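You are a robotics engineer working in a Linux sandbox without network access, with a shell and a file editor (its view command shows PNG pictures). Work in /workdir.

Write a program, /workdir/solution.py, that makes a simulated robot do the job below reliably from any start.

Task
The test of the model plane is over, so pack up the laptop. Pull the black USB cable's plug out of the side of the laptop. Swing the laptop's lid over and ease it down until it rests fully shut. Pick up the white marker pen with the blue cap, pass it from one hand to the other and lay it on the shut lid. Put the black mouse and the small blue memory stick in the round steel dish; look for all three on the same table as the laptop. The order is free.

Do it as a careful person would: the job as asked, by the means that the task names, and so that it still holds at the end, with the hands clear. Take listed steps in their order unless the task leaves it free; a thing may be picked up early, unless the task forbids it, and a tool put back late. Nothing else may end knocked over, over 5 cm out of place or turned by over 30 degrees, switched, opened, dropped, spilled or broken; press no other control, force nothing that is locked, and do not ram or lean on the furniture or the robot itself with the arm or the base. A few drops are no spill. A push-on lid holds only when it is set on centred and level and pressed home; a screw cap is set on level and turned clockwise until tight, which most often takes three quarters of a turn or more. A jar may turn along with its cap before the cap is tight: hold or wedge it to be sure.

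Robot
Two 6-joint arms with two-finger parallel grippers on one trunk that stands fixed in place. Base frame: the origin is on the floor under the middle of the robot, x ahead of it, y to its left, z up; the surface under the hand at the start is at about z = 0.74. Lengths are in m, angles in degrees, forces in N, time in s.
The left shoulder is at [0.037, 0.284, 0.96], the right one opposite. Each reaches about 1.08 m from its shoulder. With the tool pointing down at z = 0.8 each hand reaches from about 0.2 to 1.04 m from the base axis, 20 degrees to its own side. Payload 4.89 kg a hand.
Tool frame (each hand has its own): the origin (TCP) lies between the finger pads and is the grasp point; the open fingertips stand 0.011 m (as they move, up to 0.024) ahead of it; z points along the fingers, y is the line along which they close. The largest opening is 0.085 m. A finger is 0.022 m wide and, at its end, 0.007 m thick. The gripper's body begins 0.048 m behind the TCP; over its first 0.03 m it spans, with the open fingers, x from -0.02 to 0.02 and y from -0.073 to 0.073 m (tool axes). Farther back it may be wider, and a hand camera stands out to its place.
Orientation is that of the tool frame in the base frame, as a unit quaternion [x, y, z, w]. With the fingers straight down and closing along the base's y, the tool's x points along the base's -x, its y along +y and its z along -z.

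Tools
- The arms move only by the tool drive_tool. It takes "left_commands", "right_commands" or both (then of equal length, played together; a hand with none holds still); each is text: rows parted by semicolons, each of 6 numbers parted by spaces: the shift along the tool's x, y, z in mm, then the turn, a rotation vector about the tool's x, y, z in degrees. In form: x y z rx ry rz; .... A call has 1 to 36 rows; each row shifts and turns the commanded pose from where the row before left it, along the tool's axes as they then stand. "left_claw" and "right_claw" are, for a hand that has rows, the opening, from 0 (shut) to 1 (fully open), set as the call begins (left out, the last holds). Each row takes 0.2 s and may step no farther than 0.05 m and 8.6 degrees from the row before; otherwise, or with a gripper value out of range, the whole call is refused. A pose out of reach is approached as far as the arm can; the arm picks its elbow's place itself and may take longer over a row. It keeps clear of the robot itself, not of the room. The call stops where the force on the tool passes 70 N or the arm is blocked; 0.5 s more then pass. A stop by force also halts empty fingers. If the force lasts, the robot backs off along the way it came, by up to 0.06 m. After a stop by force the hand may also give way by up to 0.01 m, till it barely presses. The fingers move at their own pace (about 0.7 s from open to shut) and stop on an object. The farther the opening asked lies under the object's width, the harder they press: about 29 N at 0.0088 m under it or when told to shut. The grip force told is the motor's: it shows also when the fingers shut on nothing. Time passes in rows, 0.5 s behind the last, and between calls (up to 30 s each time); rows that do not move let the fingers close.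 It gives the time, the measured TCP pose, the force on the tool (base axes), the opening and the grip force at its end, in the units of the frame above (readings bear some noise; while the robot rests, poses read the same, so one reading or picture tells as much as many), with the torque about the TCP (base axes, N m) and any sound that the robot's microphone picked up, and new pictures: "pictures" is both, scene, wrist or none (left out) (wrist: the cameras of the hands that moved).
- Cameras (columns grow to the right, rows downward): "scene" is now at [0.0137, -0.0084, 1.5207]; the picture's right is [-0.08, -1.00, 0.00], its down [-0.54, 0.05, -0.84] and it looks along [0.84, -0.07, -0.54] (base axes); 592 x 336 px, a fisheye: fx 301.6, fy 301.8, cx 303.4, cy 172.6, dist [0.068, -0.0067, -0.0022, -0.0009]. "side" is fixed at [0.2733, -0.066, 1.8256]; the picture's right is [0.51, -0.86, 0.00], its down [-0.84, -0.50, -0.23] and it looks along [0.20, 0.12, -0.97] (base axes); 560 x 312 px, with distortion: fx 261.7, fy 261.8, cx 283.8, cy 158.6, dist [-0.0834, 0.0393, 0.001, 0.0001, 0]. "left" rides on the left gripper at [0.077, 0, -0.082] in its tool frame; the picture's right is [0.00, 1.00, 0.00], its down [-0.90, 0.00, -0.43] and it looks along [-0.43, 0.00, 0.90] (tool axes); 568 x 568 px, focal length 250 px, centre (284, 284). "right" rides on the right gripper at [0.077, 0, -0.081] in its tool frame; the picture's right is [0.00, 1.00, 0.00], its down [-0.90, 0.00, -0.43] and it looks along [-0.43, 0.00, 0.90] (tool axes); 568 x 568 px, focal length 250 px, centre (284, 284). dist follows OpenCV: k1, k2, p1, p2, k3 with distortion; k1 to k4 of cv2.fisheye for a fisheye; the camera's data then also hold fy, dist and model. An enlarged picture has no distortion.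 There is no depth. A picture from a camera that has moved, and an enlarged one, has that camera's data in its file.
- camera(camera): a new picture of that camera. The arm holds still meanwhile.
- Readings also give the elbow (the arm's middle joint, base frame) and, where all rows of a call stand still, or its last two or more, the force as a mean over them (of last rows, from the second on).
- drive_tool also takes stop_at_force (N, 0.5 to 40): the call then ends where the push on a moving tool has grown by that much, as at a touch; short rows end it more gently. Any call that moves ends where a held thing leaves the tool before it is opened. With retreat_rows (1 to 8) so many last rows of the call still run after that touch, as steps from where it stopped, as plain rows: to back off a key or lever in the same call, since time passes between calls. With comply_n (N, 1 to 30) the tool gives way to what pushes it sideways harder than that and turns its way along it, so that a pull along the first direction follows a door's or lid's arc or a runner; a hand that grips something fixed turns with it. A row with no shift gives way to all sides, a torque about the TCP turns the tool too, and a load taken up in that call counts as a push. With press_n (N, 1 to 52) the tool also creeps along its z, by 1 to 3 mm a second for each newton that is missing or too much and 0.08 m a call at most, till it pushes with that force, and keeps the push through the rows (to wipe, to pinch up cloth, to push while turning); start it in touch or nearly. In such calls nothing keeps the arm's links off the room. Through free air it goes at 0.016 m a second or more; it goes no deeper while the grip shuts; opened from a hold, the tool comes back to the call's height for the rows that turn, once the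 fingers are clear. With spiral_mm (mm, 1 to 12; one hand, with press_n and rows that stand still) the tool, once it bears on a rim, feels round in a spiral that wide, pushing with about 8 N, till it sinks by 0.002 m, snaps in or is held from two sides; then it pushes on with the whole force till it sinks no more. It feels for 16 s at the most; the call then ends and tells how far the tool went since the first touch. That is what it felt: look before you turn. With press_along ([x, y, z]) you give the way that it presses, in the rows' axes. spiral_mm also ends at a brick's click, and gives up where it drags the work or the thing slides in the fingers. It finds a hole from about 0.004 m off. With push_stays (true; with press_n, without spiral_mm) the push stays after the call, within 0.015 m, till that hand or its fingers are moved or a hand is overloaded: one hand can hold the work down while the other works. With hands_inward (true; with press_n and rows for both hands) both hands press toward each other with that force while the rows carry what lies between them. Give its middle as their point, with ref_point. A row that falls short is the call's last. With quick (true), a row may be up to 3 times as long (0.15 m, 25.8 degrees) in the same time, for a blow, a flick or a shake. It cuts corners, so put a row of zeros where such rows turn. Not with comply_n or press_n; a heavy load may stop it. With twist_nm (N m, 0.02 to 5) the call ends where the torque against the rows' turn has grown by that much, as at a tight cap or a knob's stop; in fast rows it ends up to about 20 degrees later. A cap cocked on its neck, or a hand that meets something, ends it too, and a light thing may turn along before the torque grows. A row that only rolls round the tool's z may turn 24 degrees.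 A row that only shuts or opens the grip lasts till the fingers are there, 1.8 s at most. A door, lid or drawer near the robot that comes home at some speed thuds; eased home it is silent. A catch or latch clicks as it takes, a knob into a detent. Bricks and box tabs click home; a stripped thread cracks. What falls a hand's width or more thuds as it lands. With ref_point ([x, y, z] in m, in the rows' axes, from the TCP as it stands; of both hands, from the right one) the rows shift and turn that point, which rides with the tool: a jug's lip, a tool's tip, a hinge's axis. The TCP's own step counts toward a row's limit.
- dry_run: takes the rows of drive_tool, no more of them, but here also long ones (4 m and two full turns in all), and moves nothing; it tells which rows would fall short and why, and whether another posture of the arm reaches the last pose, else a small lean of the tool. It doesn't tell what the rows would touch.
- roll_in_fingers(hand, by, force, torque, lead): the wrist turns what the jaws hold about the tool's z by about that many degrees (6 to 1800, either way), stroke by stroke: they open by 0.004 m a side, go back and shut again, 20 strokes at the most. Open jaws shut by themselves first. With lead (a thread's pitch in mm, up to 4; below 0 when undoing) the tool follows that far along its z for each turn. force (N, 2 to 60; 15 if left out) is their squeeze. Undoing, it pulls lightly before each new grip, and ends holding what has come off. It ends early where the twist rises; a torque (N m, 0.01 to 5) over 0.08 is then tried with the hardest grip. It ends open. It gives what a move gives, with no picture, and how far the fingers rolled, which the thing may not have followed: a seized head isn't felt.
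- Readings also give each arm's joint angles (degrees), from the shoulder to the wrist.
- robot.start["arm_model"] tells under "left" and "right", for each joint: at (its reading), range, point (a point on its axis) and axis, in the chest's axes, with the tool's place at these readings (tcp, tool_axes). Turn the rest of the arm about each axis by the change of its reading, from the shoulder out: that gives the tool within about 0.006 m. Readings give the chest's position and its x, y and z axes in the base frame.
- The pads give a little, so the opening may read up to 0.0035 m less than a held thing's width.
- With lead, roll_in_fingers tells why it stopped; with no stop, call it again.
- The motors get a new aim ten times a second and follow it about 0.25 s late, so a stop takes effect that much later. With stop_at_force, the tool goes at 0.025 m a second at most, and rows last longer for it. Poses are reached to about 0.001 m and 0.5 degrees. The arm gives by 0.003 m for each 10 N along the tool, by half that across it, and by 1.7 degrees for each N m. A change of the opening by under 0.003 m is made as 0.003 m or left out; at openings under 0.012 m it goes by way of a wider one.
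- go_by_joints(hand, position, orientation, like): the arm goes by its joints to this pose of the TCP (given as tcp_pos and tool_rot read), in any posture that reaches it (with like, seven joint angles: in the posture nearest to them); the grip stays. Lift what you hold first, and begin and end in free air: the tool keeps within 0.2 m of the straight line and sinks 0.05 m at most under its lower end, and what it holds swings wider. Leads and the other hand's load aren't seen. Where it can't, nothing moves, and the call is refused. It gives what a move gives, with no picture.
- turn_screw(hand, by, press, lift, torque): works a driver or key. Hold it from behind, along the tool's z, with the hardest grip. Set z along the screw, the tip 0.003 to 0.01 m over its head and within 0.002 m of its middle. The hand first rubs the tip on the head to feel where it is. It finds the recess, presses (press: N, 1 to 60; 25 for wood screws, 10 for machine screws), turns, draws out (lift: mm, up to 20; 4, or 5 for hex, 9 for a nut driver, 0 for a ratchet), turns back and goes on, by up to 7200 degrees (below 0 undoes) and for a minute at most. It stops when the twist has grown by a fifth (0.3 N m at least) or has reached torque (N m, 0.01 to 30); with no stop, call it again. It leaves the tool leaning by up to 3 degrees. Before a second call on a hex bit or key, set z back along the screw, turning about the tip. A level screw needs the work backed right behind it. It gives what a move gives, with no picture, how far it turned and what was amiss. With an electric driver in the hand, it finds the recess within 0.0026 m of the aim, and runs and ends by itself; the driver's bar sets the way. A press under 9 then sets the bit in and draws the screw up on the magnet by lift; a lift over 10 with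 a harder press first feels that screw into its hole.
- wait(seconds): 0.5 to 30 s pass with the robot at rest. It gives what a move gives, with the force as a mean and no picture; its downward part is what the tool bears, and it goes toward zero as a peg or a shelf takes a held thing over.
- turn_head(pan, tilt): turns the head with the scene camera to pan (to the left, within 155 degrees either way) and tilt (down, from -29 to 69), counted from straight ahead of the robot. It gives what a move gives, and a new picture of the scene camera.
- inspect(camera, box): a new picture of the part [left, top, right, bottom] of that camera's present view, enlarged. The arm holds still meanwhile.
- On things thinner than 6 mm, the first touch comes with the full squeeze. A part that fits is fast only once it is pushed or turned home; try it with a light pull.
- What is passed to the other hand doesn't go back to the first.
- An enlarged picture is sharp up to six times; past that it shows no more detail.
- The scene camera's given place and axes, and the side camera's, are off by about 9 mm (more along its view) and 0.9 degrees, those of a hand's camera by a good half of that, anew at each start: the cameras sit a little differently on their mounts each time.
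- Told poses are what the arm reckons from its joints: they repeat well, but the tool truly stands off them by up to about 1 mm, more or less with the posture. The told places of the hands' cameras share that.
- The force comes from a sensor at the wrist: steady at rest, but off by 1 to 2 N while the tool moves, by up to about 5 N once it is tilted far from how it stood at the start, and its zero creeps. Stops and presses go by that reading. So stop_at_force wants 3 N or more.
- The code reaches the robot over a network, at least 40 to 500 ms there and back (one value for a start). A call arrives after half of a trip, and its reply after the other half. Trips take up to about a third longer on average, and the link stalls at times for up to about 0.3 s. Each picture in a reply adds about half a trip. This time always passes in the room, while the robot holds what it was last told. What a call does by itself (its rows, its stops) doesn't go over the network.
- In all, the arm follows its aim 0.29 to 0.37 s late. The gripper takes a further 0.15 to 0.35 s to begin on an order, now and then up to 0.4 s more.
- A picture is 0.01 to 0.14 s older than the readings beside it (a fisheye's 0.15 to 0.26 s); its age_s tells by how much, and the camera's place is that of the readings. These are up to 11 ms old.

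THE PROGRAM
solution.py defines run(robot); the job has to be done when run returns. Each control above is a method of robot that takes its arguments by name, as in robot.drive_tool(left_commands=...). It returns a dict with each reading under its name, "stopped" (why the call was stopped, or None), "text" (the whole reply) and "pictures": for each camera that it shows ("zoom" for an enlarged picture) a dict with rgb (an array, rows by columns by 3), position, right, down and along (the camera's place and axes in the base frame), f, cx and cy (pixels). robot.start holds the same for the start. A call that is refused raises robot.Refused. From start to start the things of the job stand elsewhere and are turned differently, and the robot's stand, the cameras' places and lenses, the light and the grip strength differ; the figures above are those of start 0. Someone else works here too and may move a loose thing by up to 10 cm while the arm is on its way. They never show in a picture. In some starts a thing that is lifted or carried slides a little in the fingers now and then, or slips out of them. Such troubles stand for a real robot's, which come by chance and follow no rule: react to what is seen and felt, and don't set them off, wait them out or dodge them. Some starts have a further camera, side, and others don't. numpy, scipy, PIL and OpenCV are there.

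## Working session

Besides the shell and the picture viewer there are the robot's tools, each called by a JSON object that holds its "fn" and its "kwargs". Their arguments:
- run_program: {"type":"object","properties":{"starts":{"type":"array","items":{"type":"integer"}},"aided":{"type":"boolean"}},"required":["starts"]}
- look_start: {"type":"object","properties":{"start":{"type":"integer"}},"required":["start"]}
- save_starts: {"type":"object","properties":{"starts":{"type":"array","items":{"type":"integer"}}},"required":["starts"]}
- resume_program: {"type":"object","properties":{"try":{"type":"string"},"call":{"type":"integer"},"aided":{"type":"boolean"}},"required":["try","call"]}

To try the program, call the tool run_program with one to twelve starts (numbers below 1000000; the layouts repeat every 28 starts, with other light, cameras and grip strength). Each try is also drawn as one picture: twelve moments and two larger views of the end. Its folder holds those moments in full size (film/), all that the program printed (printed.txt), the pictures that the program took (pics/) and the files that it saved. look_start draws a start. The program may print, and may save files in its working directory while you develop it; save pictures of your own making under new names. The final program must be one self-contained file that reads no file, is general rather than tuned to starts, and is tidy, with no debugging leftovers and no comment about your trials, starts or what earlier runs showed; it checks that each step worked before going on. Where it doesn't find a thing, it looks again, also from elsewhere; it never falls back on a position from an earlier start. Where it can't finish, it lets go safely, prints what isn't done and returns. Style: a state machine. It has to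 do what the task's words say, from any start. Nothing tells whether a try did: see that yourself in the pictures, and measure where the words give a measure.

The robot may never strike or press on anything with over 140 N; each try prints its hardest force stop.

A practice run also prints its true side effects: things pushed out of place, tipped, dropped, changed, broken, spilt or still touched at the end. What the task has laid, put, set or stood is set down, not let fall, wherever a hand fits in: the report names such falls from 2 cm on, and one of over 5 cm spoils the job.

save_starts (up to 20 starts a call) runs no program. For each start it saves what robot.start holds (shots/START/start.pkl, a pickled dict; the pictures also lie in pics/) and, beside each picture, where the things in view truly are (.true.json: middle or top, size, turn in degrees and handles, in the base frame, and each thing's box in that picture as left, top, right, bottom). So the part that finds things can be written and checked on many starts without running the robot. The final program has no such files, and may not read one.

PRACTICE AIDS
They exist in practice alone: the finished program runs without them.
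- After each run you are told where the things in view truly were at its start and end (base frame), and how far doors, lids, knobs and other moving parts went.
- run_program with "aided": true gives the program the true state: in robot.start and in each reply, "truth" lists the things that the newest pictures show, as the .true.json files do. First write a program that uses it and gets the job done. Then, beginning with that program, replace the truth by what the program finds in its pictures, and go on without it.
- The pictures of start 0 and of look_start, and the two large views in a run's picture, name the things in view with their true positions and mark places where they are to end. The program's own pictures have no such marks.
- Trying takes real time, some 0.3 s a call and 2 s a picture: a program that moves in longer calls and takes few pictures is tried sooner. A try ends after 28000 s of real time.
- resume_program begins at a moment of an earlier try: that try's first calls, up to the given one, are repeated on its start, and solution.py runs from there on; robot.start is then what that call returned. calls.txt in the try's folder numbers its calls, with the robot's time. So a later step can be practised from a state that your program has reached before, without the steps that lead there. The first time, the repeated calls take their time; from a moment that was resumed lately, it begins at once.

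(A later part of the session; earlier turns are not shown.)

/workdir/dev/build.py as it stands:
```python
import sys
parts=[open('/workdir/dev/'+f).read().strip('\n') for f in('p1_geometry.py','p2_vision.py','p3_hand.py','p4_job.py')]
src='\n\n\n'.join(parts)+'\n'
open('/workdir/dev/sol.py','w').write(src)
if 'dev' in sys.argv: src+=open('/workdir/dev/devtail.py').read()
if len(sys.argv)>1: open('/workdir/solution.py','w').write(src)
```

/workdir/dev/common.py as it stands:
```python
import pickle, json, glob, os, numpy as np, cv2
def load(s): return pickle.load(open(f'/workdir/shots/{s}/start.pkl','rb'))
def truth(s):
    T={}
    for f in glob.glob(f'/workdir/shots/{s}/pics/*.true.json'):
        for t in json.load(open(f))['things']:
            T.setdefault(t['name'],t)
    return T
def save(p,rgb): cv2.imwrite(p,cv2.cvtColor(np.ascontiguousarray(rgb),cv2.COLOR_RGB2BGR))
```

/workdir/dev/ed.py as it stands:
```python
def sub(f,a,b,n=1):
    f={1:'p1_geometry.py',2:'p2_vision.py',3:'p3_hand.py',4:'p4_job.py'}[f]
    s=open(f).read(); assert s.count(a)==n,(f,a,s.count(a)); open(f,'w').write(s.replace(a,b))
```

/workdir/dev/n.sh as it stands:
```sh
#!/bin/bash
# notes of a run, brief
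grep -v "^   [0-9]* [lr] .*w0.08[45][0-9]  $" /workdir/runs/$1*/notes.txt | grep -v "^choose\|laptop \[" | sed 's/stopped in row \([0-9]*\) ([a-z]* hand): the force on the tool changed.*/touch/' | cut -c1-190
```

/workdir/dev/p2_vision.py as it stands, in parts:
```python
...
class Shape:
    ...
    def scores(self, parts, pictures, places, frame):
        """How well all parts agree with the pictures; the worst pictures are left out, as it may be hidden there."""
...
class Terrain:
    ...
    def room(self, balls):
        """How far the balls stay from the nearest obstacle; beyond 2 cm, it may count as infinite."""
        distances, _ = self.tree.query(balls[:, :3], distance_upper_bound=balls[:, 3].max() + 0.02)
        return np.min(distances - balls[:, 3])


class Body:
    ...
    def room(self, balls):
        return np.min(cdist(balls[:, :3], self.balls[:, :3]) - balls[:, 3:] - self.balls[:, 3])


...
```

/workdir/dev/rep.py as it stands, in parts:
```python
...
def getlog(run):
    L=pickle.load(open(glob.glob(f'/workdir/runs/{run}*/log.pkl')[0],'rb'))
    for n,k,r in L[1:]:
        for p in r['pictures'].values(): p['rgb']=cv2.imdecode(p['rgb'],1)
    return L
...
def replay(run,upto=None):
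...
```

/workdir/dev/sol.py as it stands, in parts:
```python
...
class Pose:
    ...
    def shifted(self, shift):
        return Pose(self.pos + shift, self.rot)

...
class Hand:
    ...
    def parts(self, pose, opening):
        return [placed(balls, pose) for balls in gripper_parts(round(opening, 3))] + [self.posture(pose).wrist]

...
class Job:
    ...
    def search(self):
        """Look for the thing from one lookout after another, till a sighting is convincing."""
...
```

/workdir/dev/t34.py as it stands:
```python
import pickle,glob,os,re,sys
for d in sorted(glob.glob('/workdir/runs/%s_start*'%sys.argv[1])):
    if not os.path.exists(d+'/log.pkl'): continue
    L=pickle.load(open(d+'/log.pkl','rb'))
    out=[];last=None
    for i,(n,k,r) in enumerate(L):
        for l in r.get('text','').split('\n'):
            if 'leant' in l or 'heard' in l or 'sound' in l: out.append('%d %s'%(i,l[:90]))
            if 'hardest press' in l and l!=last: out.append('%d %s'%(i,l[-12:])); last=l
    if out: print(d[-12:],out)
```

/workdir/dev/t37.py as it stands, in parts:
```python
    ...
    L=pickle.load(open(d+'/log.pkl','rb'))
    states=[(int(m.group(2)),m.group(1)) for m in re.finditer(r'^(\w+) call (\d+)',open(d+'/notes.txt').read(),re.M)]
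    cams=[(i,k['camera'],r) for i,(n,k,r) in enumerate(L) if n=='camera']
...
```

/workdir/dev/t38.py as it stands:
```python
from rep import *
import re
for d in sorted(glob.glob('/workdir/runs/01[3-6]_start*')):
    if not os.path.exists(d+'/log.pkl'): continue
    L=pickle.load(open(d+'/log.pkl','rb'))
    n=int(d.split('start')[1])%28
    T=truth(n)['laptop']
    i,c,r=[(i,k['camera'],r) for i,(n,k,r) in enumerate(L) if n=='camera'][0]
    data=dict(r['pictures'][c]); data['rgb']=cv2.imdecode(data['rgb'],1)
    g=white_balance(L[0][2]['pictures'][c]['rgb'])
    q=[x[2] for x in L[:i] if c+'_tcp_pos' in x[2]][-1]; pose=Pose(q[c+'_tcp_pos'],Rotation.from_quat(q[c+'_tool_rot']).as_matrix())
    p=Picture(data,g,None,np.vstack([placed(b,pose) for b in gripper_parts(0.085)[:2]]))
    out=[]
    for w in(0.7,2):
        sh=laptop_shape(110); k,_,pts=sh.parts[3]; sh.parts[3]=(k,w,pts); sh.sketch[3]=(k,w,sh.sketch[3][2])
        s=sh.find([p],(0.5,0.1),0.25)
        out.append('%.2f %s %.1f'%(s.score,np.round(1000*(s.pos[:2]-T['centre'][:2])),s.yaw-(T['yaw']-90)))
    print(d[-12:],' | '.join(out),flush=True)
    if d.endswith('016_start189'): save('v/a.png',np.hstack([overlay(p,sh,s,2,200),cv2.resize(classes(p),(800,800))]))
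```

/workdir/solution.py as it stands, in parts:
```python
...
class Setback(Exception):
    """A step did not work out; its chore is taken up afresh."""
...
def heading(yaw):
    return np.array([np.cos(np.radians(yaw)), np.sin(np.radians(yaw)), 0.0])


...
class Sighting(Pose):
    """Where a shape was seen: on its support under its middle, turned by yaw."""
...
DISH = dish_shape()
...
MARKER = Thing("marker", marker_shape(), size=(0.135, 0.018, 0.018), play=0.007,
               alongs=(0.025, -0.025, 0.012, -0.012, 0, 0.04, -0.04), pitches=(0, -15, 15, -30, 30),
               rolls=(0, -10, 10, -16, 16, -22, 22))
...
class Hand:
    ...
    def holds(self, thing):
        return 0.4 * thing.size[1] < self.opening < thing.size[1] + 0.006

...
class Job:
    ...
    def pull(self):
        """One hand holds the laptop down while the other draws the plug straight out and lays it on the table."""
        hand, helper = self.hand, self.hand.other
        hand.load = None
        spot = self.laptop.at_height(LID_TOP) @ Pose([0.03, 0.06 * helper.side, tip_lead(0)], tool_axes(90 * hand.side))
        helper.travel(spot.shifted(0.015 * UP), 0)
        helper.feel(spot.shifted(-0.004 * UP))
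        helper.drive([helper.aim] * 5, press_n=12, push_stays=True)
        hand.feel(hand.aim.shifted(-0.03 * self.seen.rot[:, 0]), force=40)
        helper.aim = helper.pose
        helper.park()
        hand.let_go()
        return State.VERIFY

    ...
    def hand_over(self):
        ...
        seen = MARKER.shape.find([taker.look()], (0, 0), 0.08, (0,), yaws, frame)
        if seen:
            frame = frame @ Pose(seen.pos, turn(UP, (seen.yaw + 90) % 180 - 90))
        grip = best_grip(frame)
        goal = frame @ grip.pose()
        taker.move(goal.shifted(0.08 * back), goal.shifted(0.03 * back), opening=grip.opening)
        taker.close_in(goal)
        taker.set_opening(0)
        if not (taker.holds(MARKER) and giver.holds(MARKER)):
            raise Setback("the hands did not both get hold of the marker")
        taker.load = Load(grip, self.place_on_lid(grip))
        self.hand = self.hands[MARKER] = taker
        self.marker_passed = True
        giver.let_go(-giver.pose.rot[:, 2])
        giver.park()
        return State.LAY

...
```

View /workdir/dev/v/a.png

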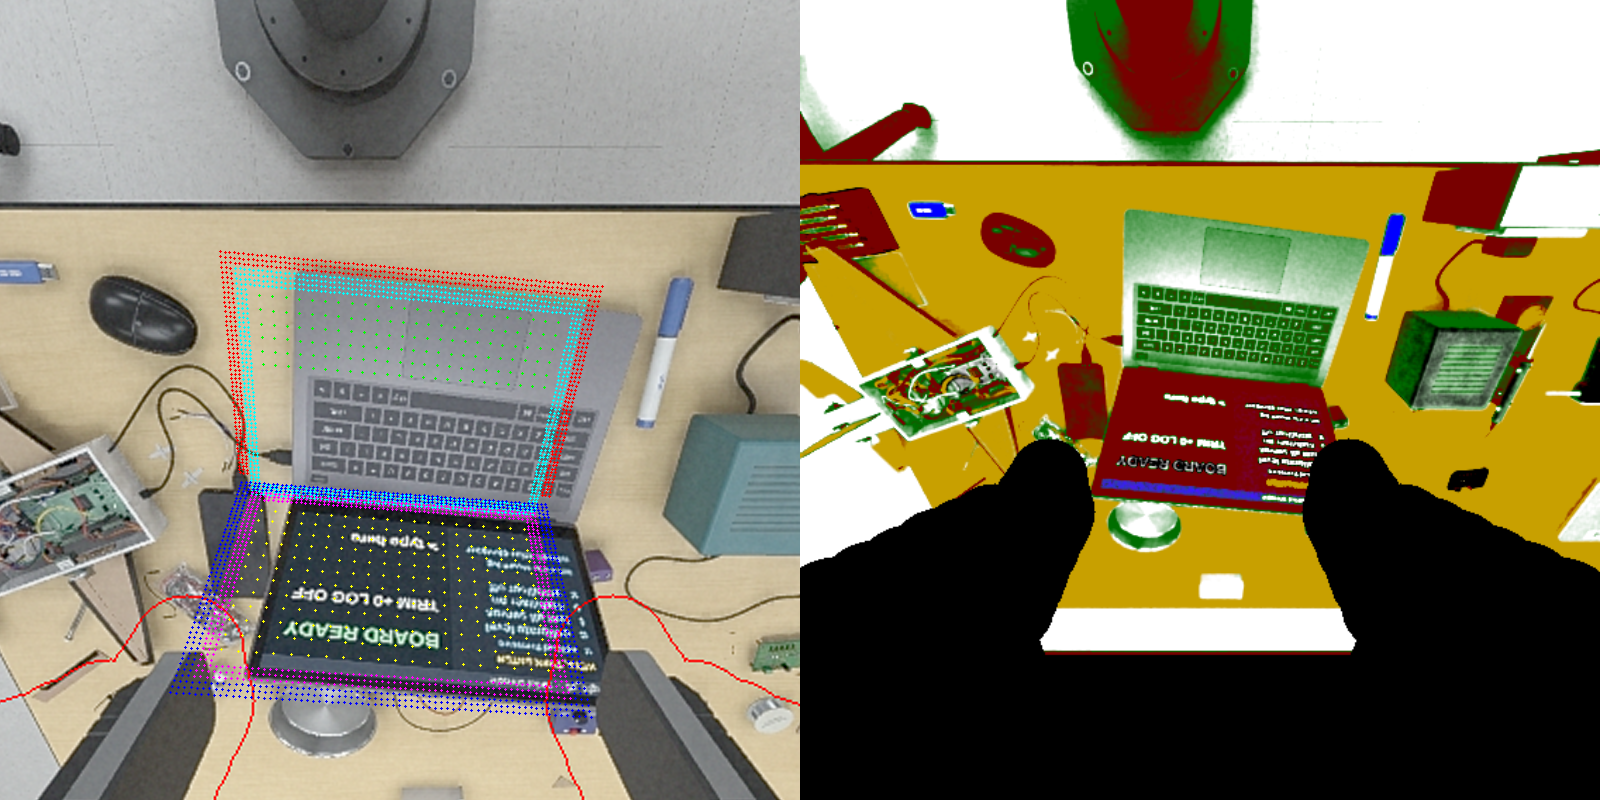

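```bash
cd /workdir/dev && python3 - <<'E'
from ed import sub
sub(2,'''            place = places[rough.argmax()]
''','''            shortlist = places[rough >= max(np.sort(rough)[-100:][0], 0.7 * least)]
            place = shortlist[self.scores(self.parts, pictures, shortlist, frame).argmax()]
''')
E
python3 build.py dev; timeout 550 python3 t38.py
```

```text
013_start161 0.90 [-3.  0.] 0.6 | 0.89 [-6. -0.] 1.1
013_start162 0.79 [-5. 13.] -0.3 | 0.81 [-6.  7.] -0.7
013_start163 0.85 [ 5. -0.] -0.8 | 0.83 [5. 0.] -0.8
013_start167 0.88 [-3. -0.] -0.9 | 0.87 [-2. -0.] -0.8
013_start177 0.91 [ 2. -3.] 0.3 | 0.88 [ 2. -3.] 0.3
013_start185 0.91 [ 1. -2.] 0.1 | 0.88 [ 3. -2.] -0.0
013_start187 0.80 [-4. -4.] -0.7 | 0.80 [-5. -4.] -0.5
014_start169 0.87 [5. 1.] 0.2 | 0.84 [5. 1.] 0.1
014_start171 0.80 [-6.  4.] -2.0 | 0.79 [-5.  4.] -2.0
014_start172 0.91 [6. 1.] -0.3 | 0.89 [8. 1.] -0.3
014_start176 0.91 [9. 4.] -0.0 | 0.87 [9. 5.] -0.1
014_start195 0.91 [-0. -6.] 0.1 | 0.89 [ 2. -5.] -0.1
014_start204 0.89 [-6.  3.] -0.2 | 0.88 [-5.  3.] -0.2
014_start205 0.84 [ 0. -1.] -1.1 | 0.82 [-0. -0.] -1.5
015_start175 0.90 [ 1. -7.] 0.1 | 0.89 [ 3. -7.] 0.0
015_start178 0.77 [ 2. -1.] 0.6 | 0.76 [ 2. -1.] 0.4
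015_start179 0.89 [-1.  7.] -0.3 | 0.88 [-1.  7.] -0.3
015_start180 0.89 [  2. -11.] 0.1 | 0.86 [  2. -11.] 0.0
015_start181 0.92 [8. 2.] -0.1 | 0.90 [9. 2.] -0.4
015_start182 0.83 [ 3. -6.] -0.5 | 0.80 [ 3. -5.] -1.0
015_start186 0.91 [-0. -2.] 0.3 | 0.88 [ 0. -2.] 0.1
016_start180 0.89 [  2. -11.] 0.1 | 0.86 [  3. -11.] 0.0
016_start188 0.86 [5. 3.] -0.6 | 0.85 [5. 3.] -0.8
016_start189 0.90 [1. 1.] 0.6 | 0.87 [1. 1.] 0.7
016_start190 0.81 [-3. -3.] 1.0 | 0.81 [-4. -3.] 1.0
016_start192 0.83 [ 9. -3.] -1.0 | 0.80 [ 9. -2.] -1.6
016_start193 0.89 [4. 4.] -0.5 | 0.88 [4. 5.] -0.6
016_start194 0.91 [-11.   1.] 0.0 | 0.88 [-13.  -0.] 0.7
```

{"fn": "run_program", "kwargs": {"starts": [189,190,216,221,223,206,207]}}

```text
start 189: the program ran to its end; ended at 486 s after 237 calls; force stops 0; side effects: none; picture: runs/020_start189/film.png
truly, at the start (base frame, m): large data plug middle [0.572, -0.027, 0.749], turned -7.0 degrees; laptop lid middle [0.665, 0.134, 0.859], turned to 108.1 degrees (shut 0.0, open 130.0); marker pen middle [0.47, 0.35, 0.749], turned -180.0 degrees; laptop middle [0.524, 0.15, 0.747], turned 83.0 degrees; wireless mouse middle [0.436, -0.141, 0.758], turned 69.0 degrees; dish top [0.946, -0.009, 0.754], turned -74.0 degrees; usb stick middle [0.4, -0.24, 0.744], turned 90.0 degrees; steel parts dish middle [0.946, -0.009, 0.761], turned -74.0 degrees; right mouse button middle [0.454, -0.122, 0.764], slid to -0.0 (shut 0.0, open 0.001); mouse wheel middle [0.446, -0.116, 0.761], turned to -0.0 degrees (shut 0.0, open 360.0); left mouse button middle [0.435, -0.115, 0.764], slid to -0.0 (shut 0.0, open 0.001); left aileron middle [0.507, -0.365, 0.768], turned to -0.0 degrees (shut 0.0, open 30.0); small data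 plug middle [0.612, -0.179, 0.754], turned -159.0 degrees; servo power cable middle [0.521, -0.122, 0.746]; usb data cable middle [0.546, -0.12, 0.746]; cross servo horn middle [0.57, -0.158, 0.742], turned 112.0 degrees
truly, at the end (base frame, m): large data plug middle [0.569, -0.051, 0.746], turned -10.0 degrees; laptop lid middle [0.524, 0.15, 0.76], turned to -0.0 degrees (shut 0.0, open 130.0); marker pen middle [0.522, 0.146, 0.77], turned 175.0 degrees; laptop middle [0.524, 0.15, 0.747], turned 83.0 degrees; wireless mouse middle [0.931, 0.0, 0.772], turned 41.0 degrees; dish top [0.946, -0.009, 0.754], turned -74.0 degrees; usb stick middle [0.966, -0.039, 0.758], turned 41.0 degrees; steel parts dish middle [0.946, -0.009, 0.761], turned -74.0 degrees; soldering station plug middle [0.422, 0.45, 0.818], turned 90.0 degrees; soldering station middle [0.585, 0.45, 0.786], turned 90.0 degrees; soldering iron middle [0.615, 0.57, 0.785], turned -180.0 degrees; hot glue gun cord middle [0.494, 0.684, 0.748]; soldering station cord middle [0.469, 0.445, 0.752]; soldering iron stand middle [0.59, 0.57, 0.77], turned 90.0 degrees; rudder middle [0.715, -0.491, 0.834], turned to 0.0 degrees (shut 0.0, open 30.0); left elevator middle [0.633, -0.521, 0.76], turned to -0.0 degrees (shut 0.0, open 30.0)
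truly, parts that move: laptop lid turns from 0 (shut) to 130 (open) degrees: 108.1 at the start, -0 to 108.1 on the way, -0 at the end; right mouse button slides from 0 (shut) to 1 (open) mm: -0 at the start, -0 to -0 on the way, -0 at the end; mouse wheel turns from 0 (shut) to 360 (open) degrees: -0 at the start, -0 to -0 on the way, -0 at the end; left mouse button slides from 0 (shut) to 1 (open) mm: -0 at the start, -0 to -0 on the way, -0 at the end; left aileron turns from 0 (shut) to 30 (open) degrees: -0 at the start, -0 to -0 on the way, -0 at the end; rudder turns from 0 (shut) to 30 (open) degrees: 0 at the start, 0 to 0 on the way, 0 at the end; left elevator turns from 0 (shut) to 30 (open) degrees: -0 at the start, -0 to -0 on the way, -0 at the end; seven key slides from 0 (shut) to 1 (open) mm: -0 at the start, -0 to -0 on the way, -0 at the end
GRASP: the memory stick no longer lies where it was
The laptop is packed up.

start 190: the program ran to its end; ended at 434 s after 212 calls; force stops 0; side effects: none; picture: runs/020_start190/film.png
truly, at the start (base frame, m): large data plug middle [0.468, -0.078, 0.748], turned 1.0 degrees; laptop lid middle [0.538, 0.094, 0.859], turned to 108.1 degrees (shut 0.0, open 130.0); marker pen middle [0.42, 0.3, 0.749], turned -180.0 degrees; laptop middle [0.396, 0.091, 0.747], turned 91.0 degrees; wireless mouse middle [0.386, -0.191, 0.758], turned 69.0 degrees; dish top [0.917, -0.051, 0.754], turned 10.0 degrees; usb stick middle [0.35, -0.29, 0.744], turned 90.0 degrees; steel parts dish middle [0.917, -0.051, 0.761], turned 10.0 degrees; small data plug middle [0.562, -0.229, 0.754], turned -159.0 degrees; right mouse button middle [0.404, -0.172, 0.764], slid to -0.0 (shut 0.0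, open 0.001); servo power plug middle [0.552, -0.128, 0.748], turned -93.0 degrees; usb data cable middle [0.485, -0.177, 0.745]; servo power cable middle [0.471, -0.172, 0.747]; cross servo horn middle [0.549, -0.182, 0.742], turned 130.0 degrees; cross servo horn middle [0.52, -0.208, 0.742], turned 112.0 degrees; mouse wheel middle [0.396, -0.166, 0.761], turned to -0.0 degrees (shut 0.0, open 360.0)
truly, at the end (base frame, m): large data plug middle [0.467, -0.099, 0.745], turned 0.0 degrees; laptop lid middle [0.396, 0.091, 0.76], turned to -0.0 degrees (shut 0.0, open 130.0); marker pen middle [0.408, 0.089, 0.77], turned -169.0 degrees; laptop middle [0.396, 0.091, 0.747], turned 91.0 degrees; wireless mouse middle [0.904, -0.039, 0.772], turned -140.0 degrees; dish top [0.917, -0.051, 0.754], turned 10.0 degrees; usb stick middle [0.937, -0.083, 0.758], turned -141.0 degrees; steel parts dish middle [0.917, -0.051, 0.761], turned 10.0 degrees; rudder middle [0.665, -0.541, 0.834], turned to 0.0 degrees (shut 0.0, open 30.0); soldering iron middle [0.565, 0.52, 0.785], turned -180.0 degrees; hot glue gun cord middle [0.444, 0.634, 0.748]; soldering iron stand middle [0.54, 0.52, 0.77], turned 90.0 degrees; left elevator middle [0.583, -0.571, 0.76], turned to -0.0 degrees (shut 0.0, open 30.0); soldering station middle [0.535, 0.4, 0.786], turned 90.0 degrees; left aileron middle [0.457, -0.415, 0.768], turned to -0.0 degrees (shut 0.0, open 30.0); wide flat screwdriver middle [0.394, -0.424, 0.748], turned 98.0 degrees
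truly, parts that move: laptop lid turns from 0 (shut) to 130 (open) degrees: 108.1 at the start, -0 to 108.1 on the way, -0 at the end; right mouse button slides from 0 (shut) to 1 (open) mm: -0 at the start, -0 to -0 on the way, -0 at the end; mouse wheel turns from 0 (shut) to 360 (open) degrees: -0 at the start, -0 to -0 on the way, -0 at the end; rudder turns from 0 (shut) to 30 (open) degrees: 0 at the start, 0 to 0 on the way, 0 at the end; left elevator turns from 0 (shut) to 30 (open) degrees: -0 at the start, -0 to -0 on the way, -0 at the end; left aileron turns from 0 (shut) to 30 (open) degrees: -0 at the start, -0 to -0 on the way, -0 at the end; multimeter dial turns from -60 (shut) to 60 (open) degrees: -60 at the start, -60 to -60 on the way, -60 at the end; seven key slides from 0 (shut) to 1 (open) mm: -0 at the start, -0 to -0 on the way, -0 at the end
The laptop is packed up.

start 216: the program ran to its end; ended at 418 s after 212 calls; force stops 0; side effects: none; picture: runs/020_start216/film.png
truly, at the start (base frame, m): large data plug middle [0.513, -0.067, 0.748], turned 0.0 degrees; laptop lid middle [0.587, 0.103, 0.859], turned to 108.0 degrees (shut 0.0, open 130.0); marker pen middle [0.498, 0.301, 0.749], turned 8.0 degrees; laptop middle [0.445, 0.103, 0.747], turned 90.0 degrees; wireless mouse middle [0.386, -0.191, 0.758], turned 69.0 degrees; dish top [0.945, -0.053, 0.754], turned 11.0 degrees; usb stick middle [0.35, -0.29, 0.744], turned 90.0 degrees; steel parts dish middle [0.945, -0.053, 0.761], turned 11.0 degrees; soldering station middle [0.535, 0.4, 0.786], turned 90.0 degrees; soldering heat dial middle [0.603, 0.42, 0.788], turned to -100.0 degrees (shut -100.0, open 100.0); purple nine volt battery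 middle [0.65, 0.275, 0.764], turned 100.0 degrees; esc key middle [0.513, 0.237, 0.756], slid to -0.0 (shut 0.0, open 0.001); one key middle [0.513, 0.218, 0.756], slid to -0.0 (shut 0.0, open 0.001); tab key middle [0.494, 0.233, 0.756], slid to -0.0 (shut 0.0, open 0.001); two key middle [0.513, 0.2, 0.756], slid to -0.0 (shut 0.0, open 0.001); letter q key middle [0.494, 0.209, 0.756], slid to -0.0 (shut 0.0, open 0.001)
truly, at the end (base frame, m): large data plug middle [0.514, -0.095, 0.746], turned -5.0 degrees; laptop lid middle [0.445, 0.104, 0.76], turned to -0.0 degrees (shut 0.0, open 130.0); marker pen middle [0.456, 0.106, 0.772], turned 5.0 degrees; laptop middle [0.445, 0.104, 0.747], turned 90.0 degrees; wireless mouse middle [0.93, -0.038, 0.772], turned -142.0 degrees; dish top [0.945, -0.053, 0.754], turned 12.0 degrees; usb stick middle [0.963, -0.085, 0.758], turned -141.0 degrees; steel parts dish middle [0.945, -0.053, 0.761], turned 12.0 degrees; hot glue gun plug middle [0.372, 0.65, 0.818], turned 90.0 degrees; soldering station plug middle [0.372, 0.4, 0.818], turned 90.0 degrees; rudder middle [0.665, -0.541, 0.834], turned to 0.0 degrees (shut 0.0, open 30.0); soldering iron middle [0.565, 0.52, 0.785], turned -180.0 degrees; hot glue gun cord middle [0.444, 0.634, 0.748]; left elevator middle [0.583, -0.571, 0.76], turned to -0.0 degrees (shut 0.0, open 30.0); soldering iron stand middle [0.54, 0.52, 0.77], turned 90.0 degrees; soldering station middle [0.535, 0.4, 0.786], turned 90.0 degrees
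truly, parts that move: laptop lid turns from 0 (shut) to 130 (open) degrees: 108 at the start, -0 to 108 on the way, -0 at the end; soldering heat dial turns from -100 (shut) to 100 (open) degrees: -100 at the start, -100 to -100 on the way, -100 at the end; esc key slides from 0 (shut) to 1 (open) mm: -0 at the start, -0 to -0 on the way, -0 at the end; one key slides from 0 (shut) to 1 (open) mm: -0 at the start, -0 to -0 on the way, -0 at the end; tab key slides from 0 (shut) to 1 (open) mm: -0 at the start, -0 to -0 on the way, -0 at the end; two key slides from 0 (shut) to 1 (open) mm: -0 at the start, -0 to -0 on the way, -0 at the end; letter q key slides from 0 (shut) to 1 (open) mm: -0 at the start, -0 to -0 on the way, -0 at the end; rudder turns from 0 (shut) to 30 (open) degrees: 0 at the start, 0 to 0 on the way, 0 at the end
The laptop is packed up.

start 221: the program ran to its end; ended at 441 s after 211 calls; force stops 0; side effects: none; picture: runs/020_start221/film.png
truly, at the start (base frame, m): large data plug middle [0.613, -0.117, 0.748], turned 0.0 degrees; laptop lid middle [0.687, 0.053, 0.859], turned to 108.0 degrees (shut 0.0, open 130.0); marker pen middle [0.531, 0.441, 0.749], turned -90.0 degrees; laptop middle [0.545, 0.053, 0.747], turned 90.0 degrees; wireless mouse middle [0.486, -0.241, 0.758], turned 69.0 degrees; dish top [0.98, -0.087, 0.754], turned -1.0 degrees; usb stick middle [0.45, -0.34, 0.744], turned 90.0 degrees; steel parts dish middle [0.98, -0.087, 0.761], turned -1.0 degrees; right mouse button middle [0.504, -0.222, 0.764], slid to -0.0 (shut 0.0, open 0.001); left mouse button middle [0.485, -0.215, 0.764], slid to -0.0 (shut 0.0, open 0.001); soldering station plug middle [0.472, 0.35, 0.818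], turned 90.0 degrees; mouse wheel middle [0.496, -0.216, 0.761], turned to -0.0 degrees (shut 0.0, open 360.0); servo power cable middle [0.571, -0.222, 0.746]; usb data cable middle [0.595, -0.216, 0.746]; right arrow key middle [0.535, -0.077, 0.756], slid to -0.0 (shut 0.0, open 0.001); white jumper wire middle [0.597, -0.2, 0.741]
truly, at the end (base frame, m): large data plug middle [0.615, -0.145, 0.746], turned -6.0 degrees; laptop lid middle [0.545, 0.053, 0.76], turned to -0.0 degrees (shut 0.0, open 130.0); marker pen middle [0.556, 0.048, 0.77], turned -170.0 degrees; laptop middle [0.545, 0.053, 0.747], turned 90.0 degrees; wireless mouse middle [0.967, -0.078, 0.772], turned 36.0 degrees; dish top [0.98, -0.087, 0.754], turned -1.0 degrees; usb stick middle [0.998, -0.12, 0.758], turned 35.0 degrees; steel parts dish middle [0.98, -0.087, 0.761], turned -1.0 degrees; hot glue gun plug middle [0.472, 0.6, 0.818], turned 90.0 degrees; short flat screwdriver middle [0.462, -0.491, 0.747], turned 98.0 degrees; long cross-head screwdriver middle [0.449, -0.483, 0.748], turned 98.0 degrees; soldering station plug middle [0.472, 0.35, 0.818], turned 90.0 degrees; short cross-head screwdriver middle [0.472, -0.485, 0.747], turned 98.0 degrees; narrow flat screwdriver middle [0.482, -0.476, 0.748], turned 98.0 degrees; hot glue gun cord middle [0.544, 0.584, 0.748]; wide flat screwdriver middle [0.494, -0.474, 0.748], turned 98.0 degrees
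truly, parts that move: laptop lid turns from 0 (shut) to 130 (open) degrees: 108 at the start, -0 to 108 on the way, -0 at the end; right mouse button slides from 0 (shut) to 1 (open) mm: -0 at the start, -0 to -0 on the way, -0 at the end; left mouse button slides from 0 (shut) to 1 (open) mm: -0 at the start, -0 to -0 on the way, -0 at the end; mouse wheel turns from 0 (shut) to 360 (open) degrees: -0 at the start, -0 to -0 on the way, -0 at the end; right arrow key slides from 0 (shut) to 1 (open) mm: -0 at the start, -0 to -0 on the way, -0 at the end; left aileron turns from 0 (shut) to 30 (open) degrees: -0 at the start, -0 to -0 on the way, -0 at the end; screwdriver case lid turns from 0 (shut) to 180 (open) degrees: 180 at the start, 180 to 180 on the way, 180 at the end; seven key slides from 0 (shut) to 1 (open) mm: -0 at the start, -0 to -0 on the way, -0 at the end
The laptop is packed up.

start 223: the program ran to its end; ended at 476 s after 211 calls; force stops 0; side effects: none; picture: runs/020_start223/film.png
truly, at the start (base frame, m): large data plug middle [0.614, -0.117, 0.748], turned 0.0 degrees; laptop lid middle [0.687, 0.054, 0.859], turned to 108.0 degrees (shut 0.0, open 130.0); marker pen middle [0.546, 0.253, 0.749], turned -11.0 degrees; laptop middle [0.545, 0.054, 0.747], turned 90.0 degrees; wireless mouse middle [0.486, -0.24, 0.758], turned 69.0 degrees; dish top [1.048, -0.101, 0.754], turned -168.0 degrees; usb stick middle [0.45, -0.34, 0.744], turned 90.0 degrees; steel parts dish middle [1.048, -0.101, 0.761], turned -168.0 degrees; soldering station plug middle [0.472, 0.35, 0.818], turned 90.0 degrees; ctrl key middle [0.535, 0.186, 0.756], slid to -0.0 (shut 0.0, open 0.001); fn key middle [0.535, 0.165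, 0.756], slid to -0.0 (shut 0.0, open 0.001); shift key middle [0.556, 0.175, 0.756], slid to -0.0 (shut 0.0, open 0.001); caps key middle [0.575, 0.18, 0.756], slid to -0.0 (shut 0.0, open 0.001); menu key middle [0.535, 0.146, 0.756], slid to -0.0 (shut 0.0, open 0.001); letter z key middle [0.556, 0.144, 0.756], slid to -0.0 (shut 0.0, open 0.001); tab key middle [0.594, 0.183, 0.756], slid to -0.0 (shut 0.0, open 0.001)
truly, at the end (base frame, m): large data plug middle [0.614, -0.145, 0.746], turned -5.0 degrees; laptop lid middle [0.545, 0.054, 0.76], turned to -0.0 degrees (shut 0.0, open 130.0); marker pen middle [0.553, 0.053, 0.772], turned 7.0 degrees; laptop middle [0.545, 0.054, 0.747], turned 90.0 degrees; wireless mouse middle [1.033, -0.091, 0.772], turned 34.0 degrees; dish top [1.048, -0.101, 0.754], turned -167.0 degrees; usb stick middle [1.063, -0.136, 0.758], turned 34.0 degrees; steel parts dish middle [1.048, -0.101, 0.761], turned -167.0 degrees; soldering station plug middle [0.472, 0.35, 0.818], turned 90.0 degrees; short flat screwdriver middle [0.462, -0.491, 0.747], turned 98.0 degrees; long cross-head screwdriver middle [0.449, -0.483, 0.748], turned 98.0 degrees; short cross-head screwdriver middle [0.472, -0.485, 0.747], turned 98.0 degrees; hot glue gun cord middle [0.544, 0.585, 0.748]; narrow flat screwdriver middle [0.482, -0.475, 0.748], turned 98.0 degrees; left aileron middle [0.557, -0.465, 0.768], turned to -0.0 degrees (shut 0.0, open 30.0); wide flat screwdriver middle [0.494, -0.474, 0.748], turned 98.0 degrees
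truly, parts that move: laptop lid turns from 0 (shut) to 130 (open) degrees: 108 at the start, -0 to 108 on the way, -0 at the end; ctrl key slides from 0 (shut) to 1 (open) mm: -0 at the start, -0 to -0 on the way, -0 at the end; fn key slides from 0 (shut) to 1 (open) mm: -0 at the start, -0 to -0 on the way, -0 at the end; shift key slides from 0 (shut) to 1 (open) mm: -0 at the start, -0 to -0 on the way, -0 at the end; caps key slides from 0 (shut) to 1 (open) mm: -0 at the start, -0 to -0 on the way, -0 at the end; menu key slides from 0 (shut) to 1 (open) mm: -0 at the start, -0 to -0 on the way, -0 at the end; letter z key slides from 0 (shut) to 1 (open) mm: -0 at the start, -0 to -0 on the way, -0 at the end; tab key slides from 0 (shut) to 1 (open) mm: -0 at the start, -0 to -0 on the way, -0 at the end
The laptop is packed up.

start 206: the program ran to its end; ended at 429 s after 211 calls; force stops 0; side effects: none; picture: runs/020_start206/film.png
truly, at the start (base frame, m): large data plug middle [0.546, -0.104, 0.748], turned 7.0 degrees; laptop lid middle [0.597, 0.075, 0.859], turned to 108.1 degrees (shut 0.0, open 130.0); marker pen middle [0.45, 0.434, 0.749], turned -94.0 degrees; laptop middle [0.456, 0.057, 0.747], turned 97.0 degrees; wireless mouse middle [0.436, -0.241, 0.758], turned 69.0 degrees; dish top [0.959, -0.116, 0.754], turned -97.0 degrees; usb stick middle [0.4, -0.34, 0.744], turned 90.0 degrees; steel parts dish middle [0.959, -0.116, 0.761], turned -97.0 degrees; three key middle [0.514, 0.142, 0.756], slid to -0.0 (shut 0.0, open 0.001); four key middle [0.516, 0.123, 0.756], slid to -0.0 (shut 0.0, open 0.001); two key middle [0.511, 0.161, 0.756], slid to -0.0 (shut 0.0, open 0.001); five key middle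 [0.518, 0.105, 0.756], slid to -0.0 (shut 0.0, open 0.001); letter e key middle [0.496, 0.13, 0.756], slid to -0.0 (shut 0.0, open 0.001); one key middle [0.509, 0.18, 0.756], slid to -0.0 (shut 0.0, open 0.001); letter w key middle [0.494, 0.149, 0.756], slid to -0.0 (shut 0.0, open 0.001); letter r key middle [0.498, 0.112, 0.756], slid to -0.0 (shut 0.0, open 0.001)
truly, at the end (base frame, m): large data plug middle [0.551, -0.13, 0.745], turned 1.0 degrees; laptop lid middle [0.456, 0.057, 0.76], turned to -0.0 degrees (shut 0.0, open 130.0); marker pen middle [0.458, 0.062, 0.77], turned -172.0 degrees; laptop middle [0.456, 0.057, 0.747], turned 97.0 degrees; wireless mouse middle [0.948, -0.105, 0.772], turned -146.0 degrees; dish top [0.959, -0.117, 0.754], turned -97.0 degrees; usb stick middle [0.977, -0.152, 0.758], turned 34.0 degrees; steel parts dish middle [0.959, -0.117, 0.761], turned -97.0 degrees; left aileron middle [0.507, -0.465, 0.768], turned to -0.0 degrees (shut 0.0, open 30.0); hot glue gun cord middle [0.494, 0.584, 0.748]; soldering station plug middle [0.422, 0.35, 0.818], turned 90.0 degrees; short flat screwdriver middle [0.412, -0.491, 0.747], turned 98.0 degrees; short cross-head screwdriver middle [0.422, -0.485, 0.747], turned 98.0 degrees; wide flat screwdriver middle [0.444, -0.474, 0.748], turned 98.0 degrees; narrow flat screwdriver middle [0.432, -0.476, 0.748], turned 98.0 degrees; long cross-head screwdriver middle [0.399, -0.483, 0.748], turned 98.0 degrees
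truly, parts that move: laptop lid turns from 0 (shut) to 130 (open) degrees: 108.1 at the start, -0 to 108.1 on the way, -0 at the end; three key slides from 0 (shut) to 1 (open) mm: -0 at the start, -0 to -0 on the way, -0 at the end; four key slides from 0 (shut) to 1 (open) mm: -0 at the start, -0 to -0 on the way, -0 at the end; two key slides from 0 (shut) to 1 (open) mm: -0 at the start, -0 to -0 on the way, -0 at the end; five key slides from 0 (shut) to 1 (open) mm: -0 at the start, -0 to -0 on the way, -0 at the end; letter e key slides from 0 (shut) to 1 (open) mm: -0 at the start, -0 to -0 on the way, -0 at the end; one key slides from 0 (shut) to 1 (open) mm: -0 at the start, -0 to -0 on the way, -0 at the end; letter w key slides from 0 (shut) to 1 (open) mm: -0 at the start, -0 to -0 on the way, -0 at the end
The laptop is packed up.

start 207: the program ran to its end; ended at 485 s after 219 calls; force stops 0; side effects: none; picture: runs/020_start207/film.png
truly, at the start (base frame, m): large data plug middle [0.512, -0.073, 0.748], turned 4.0 degrees; laptop lid middle [0.575, 0.102, 0.859], turned to 108.1 degrees (shut 0.0, open 130.0); marker pen middle [0.388, 0.31, 0.749], turned -13.0 degrees; laptop middle [0.433, 0.093, 0.747], turned 94.0 degrees; wireless mouse middle [0.386, -0.191, 0.758], turned 69.0 degrees; dish top [0.994, -0.068, 0.754], turned 105.0 degrees; usb stick middle [0.35, -0.29, 0.744], turned 90.0 degrees; steel parts dish middle [0.994, -0.068, 0.761], turned 105.0 degrees; small data plug middle [0.562, -0.229, 0.754], turned -159.0 degrees; right mouse button middle [0.404, -0.172, 0.764], slid to -0.0 (shut 0.0, open 0.001); usb data cable middle [0.495, -0.17, 0.746]; cross servo horn middle [0.52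, -0.208, 0.742], turned 112.0 degrees; servo power cable middle [0.471, -0.172, 0.746]; mouse wheel middle [0.396, -0.166, 0.761], turned to -0.0 degrees (shut 0.0, open 360.0); cross servo horn middle [0.549, -0.182, 0.742], turned 130.0 degrees; left mouse button middle [0.385, -0.165, 0.764], slid to -0.0 (shut 0.0, open 0.001)
truly, at the end (base frame, m): large data plug middle [0.515, -0.1, 0.746], turned -2.0 degrees; laptop lid middle [0.433, 0.093, 0.76], turned to -0.0 degrees (shut 0.0, open 130.0); marker pen middle [0.441, 0.093, 0.77], turned -166.0 degrees; laptop middle [0.433, 0.093, 0.747], turned 94.0 degrees; wireless mouse middle [0.982, -0.055, 0.772], turned -143.0 degrees; dish top [0.994, -0.068, 0.754], turned 105.0 degrees; usb stick middle [1.011, -0.097, 0.758], turned -143.0 degrees; steel parts dish middle [0.994, -0.068, 0.761], turned 105.0 degrees; hot glue gun plug middle [0.372, 0.65, 0.818], turned 90.0 degrees; soldering station plug middle [0.372, 0.4, 0.818], turned 90.0 degrees; rudder middle [0.665, -0.541, 0.834], turned to 0.0 degrees (shut 0.0, open 30.0); soldering iron middle [0.565, 0.52, 0.785], turned -180.0 degrees; hot glue gun cord middle [0.444, 0.634, 0.748]; left elevator middle [0.583, -0.571, 0.76], turned to -0.0 degrees (shut 0.0, open 30.0); soldering iron stand middle [0.54, 0.52, 0.77], turned 90.0 degrees; left aileron middle [0.457, -0.415, 0.768], turned to -0.0 degrees (shut 0.0, open 30.0)
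truly, parts that move: laptop lid turns from 0 (shut) to 130 (open) degrees: 108.1 at the start, -0 to 108.1 on the way, -0 at the end; right mouse button slides from 0 (shut) to 1 (open) mm: -0 at the start, -0 to -0 on the way, -0 at the end; mouse wheel turns from 0 (shut) to 360 (open) degrees: -0 at the start, -0 to -0 on the way, -0 at the end; left mouse button slides from 0 (shut) to 1 (open) mm: -0 at the start, -0 to -0 on the way, -0 at the end; rudder turns from 0 (shut) to 30 (open) degrees: 0 at the start, 0 to 0 on the way, 0 at the end; left elevator turns from 0 (shut) to 30 (open) degrees: -0 at the start, -0 to -0 on the way, -0 at the end; left aileron turns from 0 (shut) to 30 (open) degrees: -0 at the start, -0 to -0 on the way, -0 at the end; esc key slides from 0 (shut) to 1 (open) mm: -0 at the start, -0 to -0 on the way, -0 at the end
The laptop is packed up.
```

```bash
cd /workdir/dev && python3 t34.py '020' | cut -c1-300; for r in 189 223; do ./n.sh 020_start$r | sed -n '/^pull/,$p' | grep -v "w0.085" | sed -n '1,9p;/^lift/,$p' | cut -c1-110; done
```

```text
020_start189 ['166 heard: pop']
020_start190 ['141 heard: pop']
020_start206 ['140 heard: pop']
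020_start207 ['141 heard: pop']
020_start216 ['141 heard: pop']
020_start221 ['140 heard: pop']
020_start223 ['140 heard: pop']
pull call 162
   163 l t328 p[0.5617, 0.2064, 0.8016] F[-0.6, 0.5, 0.4] w0.0000  
   164 l t330 p[0.5618, 0.2069, 0.786] F[-0.1, 0.4, 0.7] w0.0000 G touch
   165 l t332 p[0.5618, 0.2069, 0.7859] F[-2.9, 1.3, 10.1] w0.0000  
   166 ['heard: pop']
   166 r t335 p[0.5685, -0.0624, 0.7671] F[1.0, 1.3, 1.0] w0.0161 G 
   167 l t336 p[0.5606, 0.2066, 0.9561] F[-0.7, 0.0, 0.3] w0.0000  
   169 r t342 p[0.5681, -0.0624, 0.7666] F[0.6, 0.1, 0.6] w0.0248  
   170 r t344 p[0.5683, -0.0633, 0.8161] F[0.9, 0.1, 0.1] w0.0248  
lift call 206
   207 l t419 p[0.496, 0.3482, 0.7774] F[0.0, 0.2, -0.9] w0.0163  
   208 l t422 p[0.5492, 0.1508, 0.8079] F[-0.1, 0.3, 0.1] w0.0163  
   209 l t423 p[0.5496, 0.1489, 0.808] F[0.3, 0.4, 0.9] w0.0163  
hand_over call 209
   210 l t426 p[0.5495, 0.1627, 0.8198] F[1.0, -1.0, -1.5] w0.0163  
   213 r t434 p[0.501, 0.1187, 0.8409] F[4.5, 1.9, 3.4] w0.0396  
   214 r t437 p[0.5008, 0.1397, 0.8195] F[4.4, 1.7, 3.2] w0.0396 G 
   215 r t438 p[0.5008, 0.1395, 0.8193] F[4.3, 0.0, 3.3] w0.0177  
   216 l t440 p[0.5496, 0.1628, 0.8191] F[0.3, -0.6, -1.1] w0.0265  
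   217 l t442 p[0.5496, 0.1978, 0.8544] F[0.1, -0.7, 0.1] w0.0265  
   218 l t444 p[0.5495, 0.1983, 0.9597] F[0.4, -0.8, -0.7] w0.0265  
lay call 219
   220 r t449 p[0.5009, 0.1529, 0.8138] F[0.8, -0.1, 0.5] w0.0177  
   221 r t452 p[0.5007, 0.1529, 0.7892] F[0.8, 0.2, 1.1] w0.0177 G touch
   222 r t454 p[0.5007, 0.1529, 0.7893] F[0.6, 0.1, 0.4] w0.0265  
   223 r t456 p[0.5005, 0.153, 0.8389] F[0.8, -0.4, 0.2] w0.0265  
verify call 223
   224 r t458 p[0.5007, 0.1531, 0.9595] F[0.5, 0.0, 0.1] w0.0265  
review call 226
pull call 136
   137 l t307 p[0.5757, 0.1134, 0.8017] F[-0.6, -0.4, -0.5] w0.0000  
   138 l t309 p[0.5761, 0.1135, 0.7861] F[-0.2, -0.8, 0.6] w0.0000 G touch
   139 l t311 p[0.5761, 0.1135, 0.786] F[-3.5, 0.6, 12.1] w0.0000  
   140 ['heard: pop']
   140 r t314 p[0.6119, -0.1552, 0.7661] F[0.1, 1.0, 0.3] w0.0160 G 
   141 l t316 p[0.5761, 0.1139, 0.9555] F[-0.4, -0.1, -0.7] w0.0000  
   143 r t322 p[0.612, -0.1549, 0.766] F[0.3, 0.8, 0.2] w0.0248  
   144 r t324 p[0.6117, -0.1552, 0.8158] F[0.0, 0.7, -0.4] w0.0248  
lift call 180
   181 l t404 p[0.5368, 0.2522, 0.7819] F[-0.7, -0.7, 0.0] w0.0168  
   182 l t407 p[0.5414, 0.0495, 0.8126] F[-0.6, -0.7, -0.5] w0.0168  
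   183 l t409 p[0.5429, 0.0504, 0.8122] F[-0.5, -0.8, -0.6] w0.0168  
hand_over call 183
   184 l t411 p[0.5425, 0.067, 0.8224] F[-0.9, -1.2, -0.6] w0.0168  
   187 r t420 p[0.5998, 0.0196, 0.8414] F[-1.1, 0.3, 0.3] w0.0405  
   188 r t423 p[0.6, 0.0406, 0.82] F[-1.0, 0.0, 0.4] w0.0405 G 
   189 r t424 p[0.6, 0.0405, 0.82] F[-1.0, -0.2, 0.5] w0.0177  
   190 l t426 p[0.5425, 0.0671, 0.8232] F[-1.2, -1.2, -0.7] w0.0264  
   191 l t428 p[0.5552, 0.1007, 0.8567] F[-1.3, -0.7, -0.5] w0.0264  
   192 l t430 p[0.5547, 0.1006, 0.9601] F[-1.2, -0.8, -0.8] w0.0264  
lay call 193
   194 r t436 p[0.6012, 0.0586, 0.8134] F[0.2, 0.7, -0.4] w0.0177  
   195 r t439 p[0.6016, 0.058, 0.7878] F[0.1, 0.6, 0.6] w0.0177 G touch
   196 r t441 p[0.6016, 0.0581, 0.7879] F[-0.1, 0.6, 0.1] w0.0272  
   197 r t443 p[0.6019, 0.0581, 0.8373] F[-0.2, 0.6, -0.7] w0.0272  
verify call 197
   198 r t445 p[0.6016, 0.0589, 0.9599] F[-0.1, 0.8, -0.5] w0.0272  
review call 200
```

```bash
cd /workdir/dev && cat > t39.py <<'E'
from rep import *
import re
run=sys.argv[1]
d=glob.glob(f'/workdir/runs/{run}*')[0]
c=int(re.search(r'^pull call (\d+)',open(d+'/notes.txt').read(),re.M).group(1))
job,_=replay(run,c)
h=job.hand
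print(run,[[round(1000*min(job.surroundings[0].room(b),0.05)) for b in h.parts(h.aim.shifted(-s*job.seen.rot[:,0]),0.025)] for s in(0,0.03,0.04)])
E
for r in 020_start189 020_start190 020_start206 020_start207 020_start223 016_start180 016_start194; do OWN=1 python3 t39.py $r | tail -1; done
```

```text
020_start189 [[-1, 5, 50, 50, 50], [-3, 14, 50, 50, 50], [-3, 12, 50, 50, 50]]
020_start190 [[-1, 0, 50, 50, 50], [6, 50, 50, 50, 50], [7, 50, 50, 50, 50]]
020_start206 [[1, 9, 50, 50, 50], [0, 19, 50, 50, 50], [-3, 18, 50, 50, 50]]
020_start207 [[2, 7, 50, 50, 50], [-1, 13, 50, 50, 50], [-3, 12, 50, 50, 50]]
020_start223 [[1, 10, 50, 50, 50], [1, 16, 50, 50, 50], [-3, 13, 50, 50, 50]]
016_start180 [[1, 8, 50, 50, 50], [-3, 15, 50, 50, 50], [-3, 13, 50, 50, 50]]
016_start194 [[2, 8, 50, 50, 50], [0, 17, 50, 50, 50], [-3, 14, 50, 50, 50]]
```

```bash
cd /workdir/dev && python3 - <<'E'
from ed import sub
sub(4,"hand.aim.shifted(-0.03 * self.seen.rot[:, 0]), force=40","hand.aim.shifted(-0.04 * self.seen.rot[:, 0]), force=40")
sub(4,'''        if not (taker.holds(MARKER) and giver.holds(MARKER)):
            raise Setback("the hands did not both get hold of the marker")''','''        if not taker.holds(MARKER):
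            raise Setback(f"the {taker.name} hand did not get hold of the marker")''')
E
python3 build.py dev && python3 - <<'E'
s=open('/workdir/solution.py').read()
s=s.replace("    import sys\n    orf=","""    st0=job.stow; n=[0]; seed=int(1e4*abs(robot.start['left_tcp_pos'][0]))
    def stow():
        n[0]+=1
        if n[0]<=2:
            a=(seed*37+n[0]*140)%360; d=0.1*heading(a); print('TEST dish belief off by',d)
            job.dish=Sighting(job.dish.pos+d,0,1); job.last_seen[DISH]=job.dish.pos
        return st0()
    job.stow=stow
    import sys
    orf=""")
open('/workdir/solution.py','w').write(s)
E
grep -c TEST ../solution.py
```

```text
1
```

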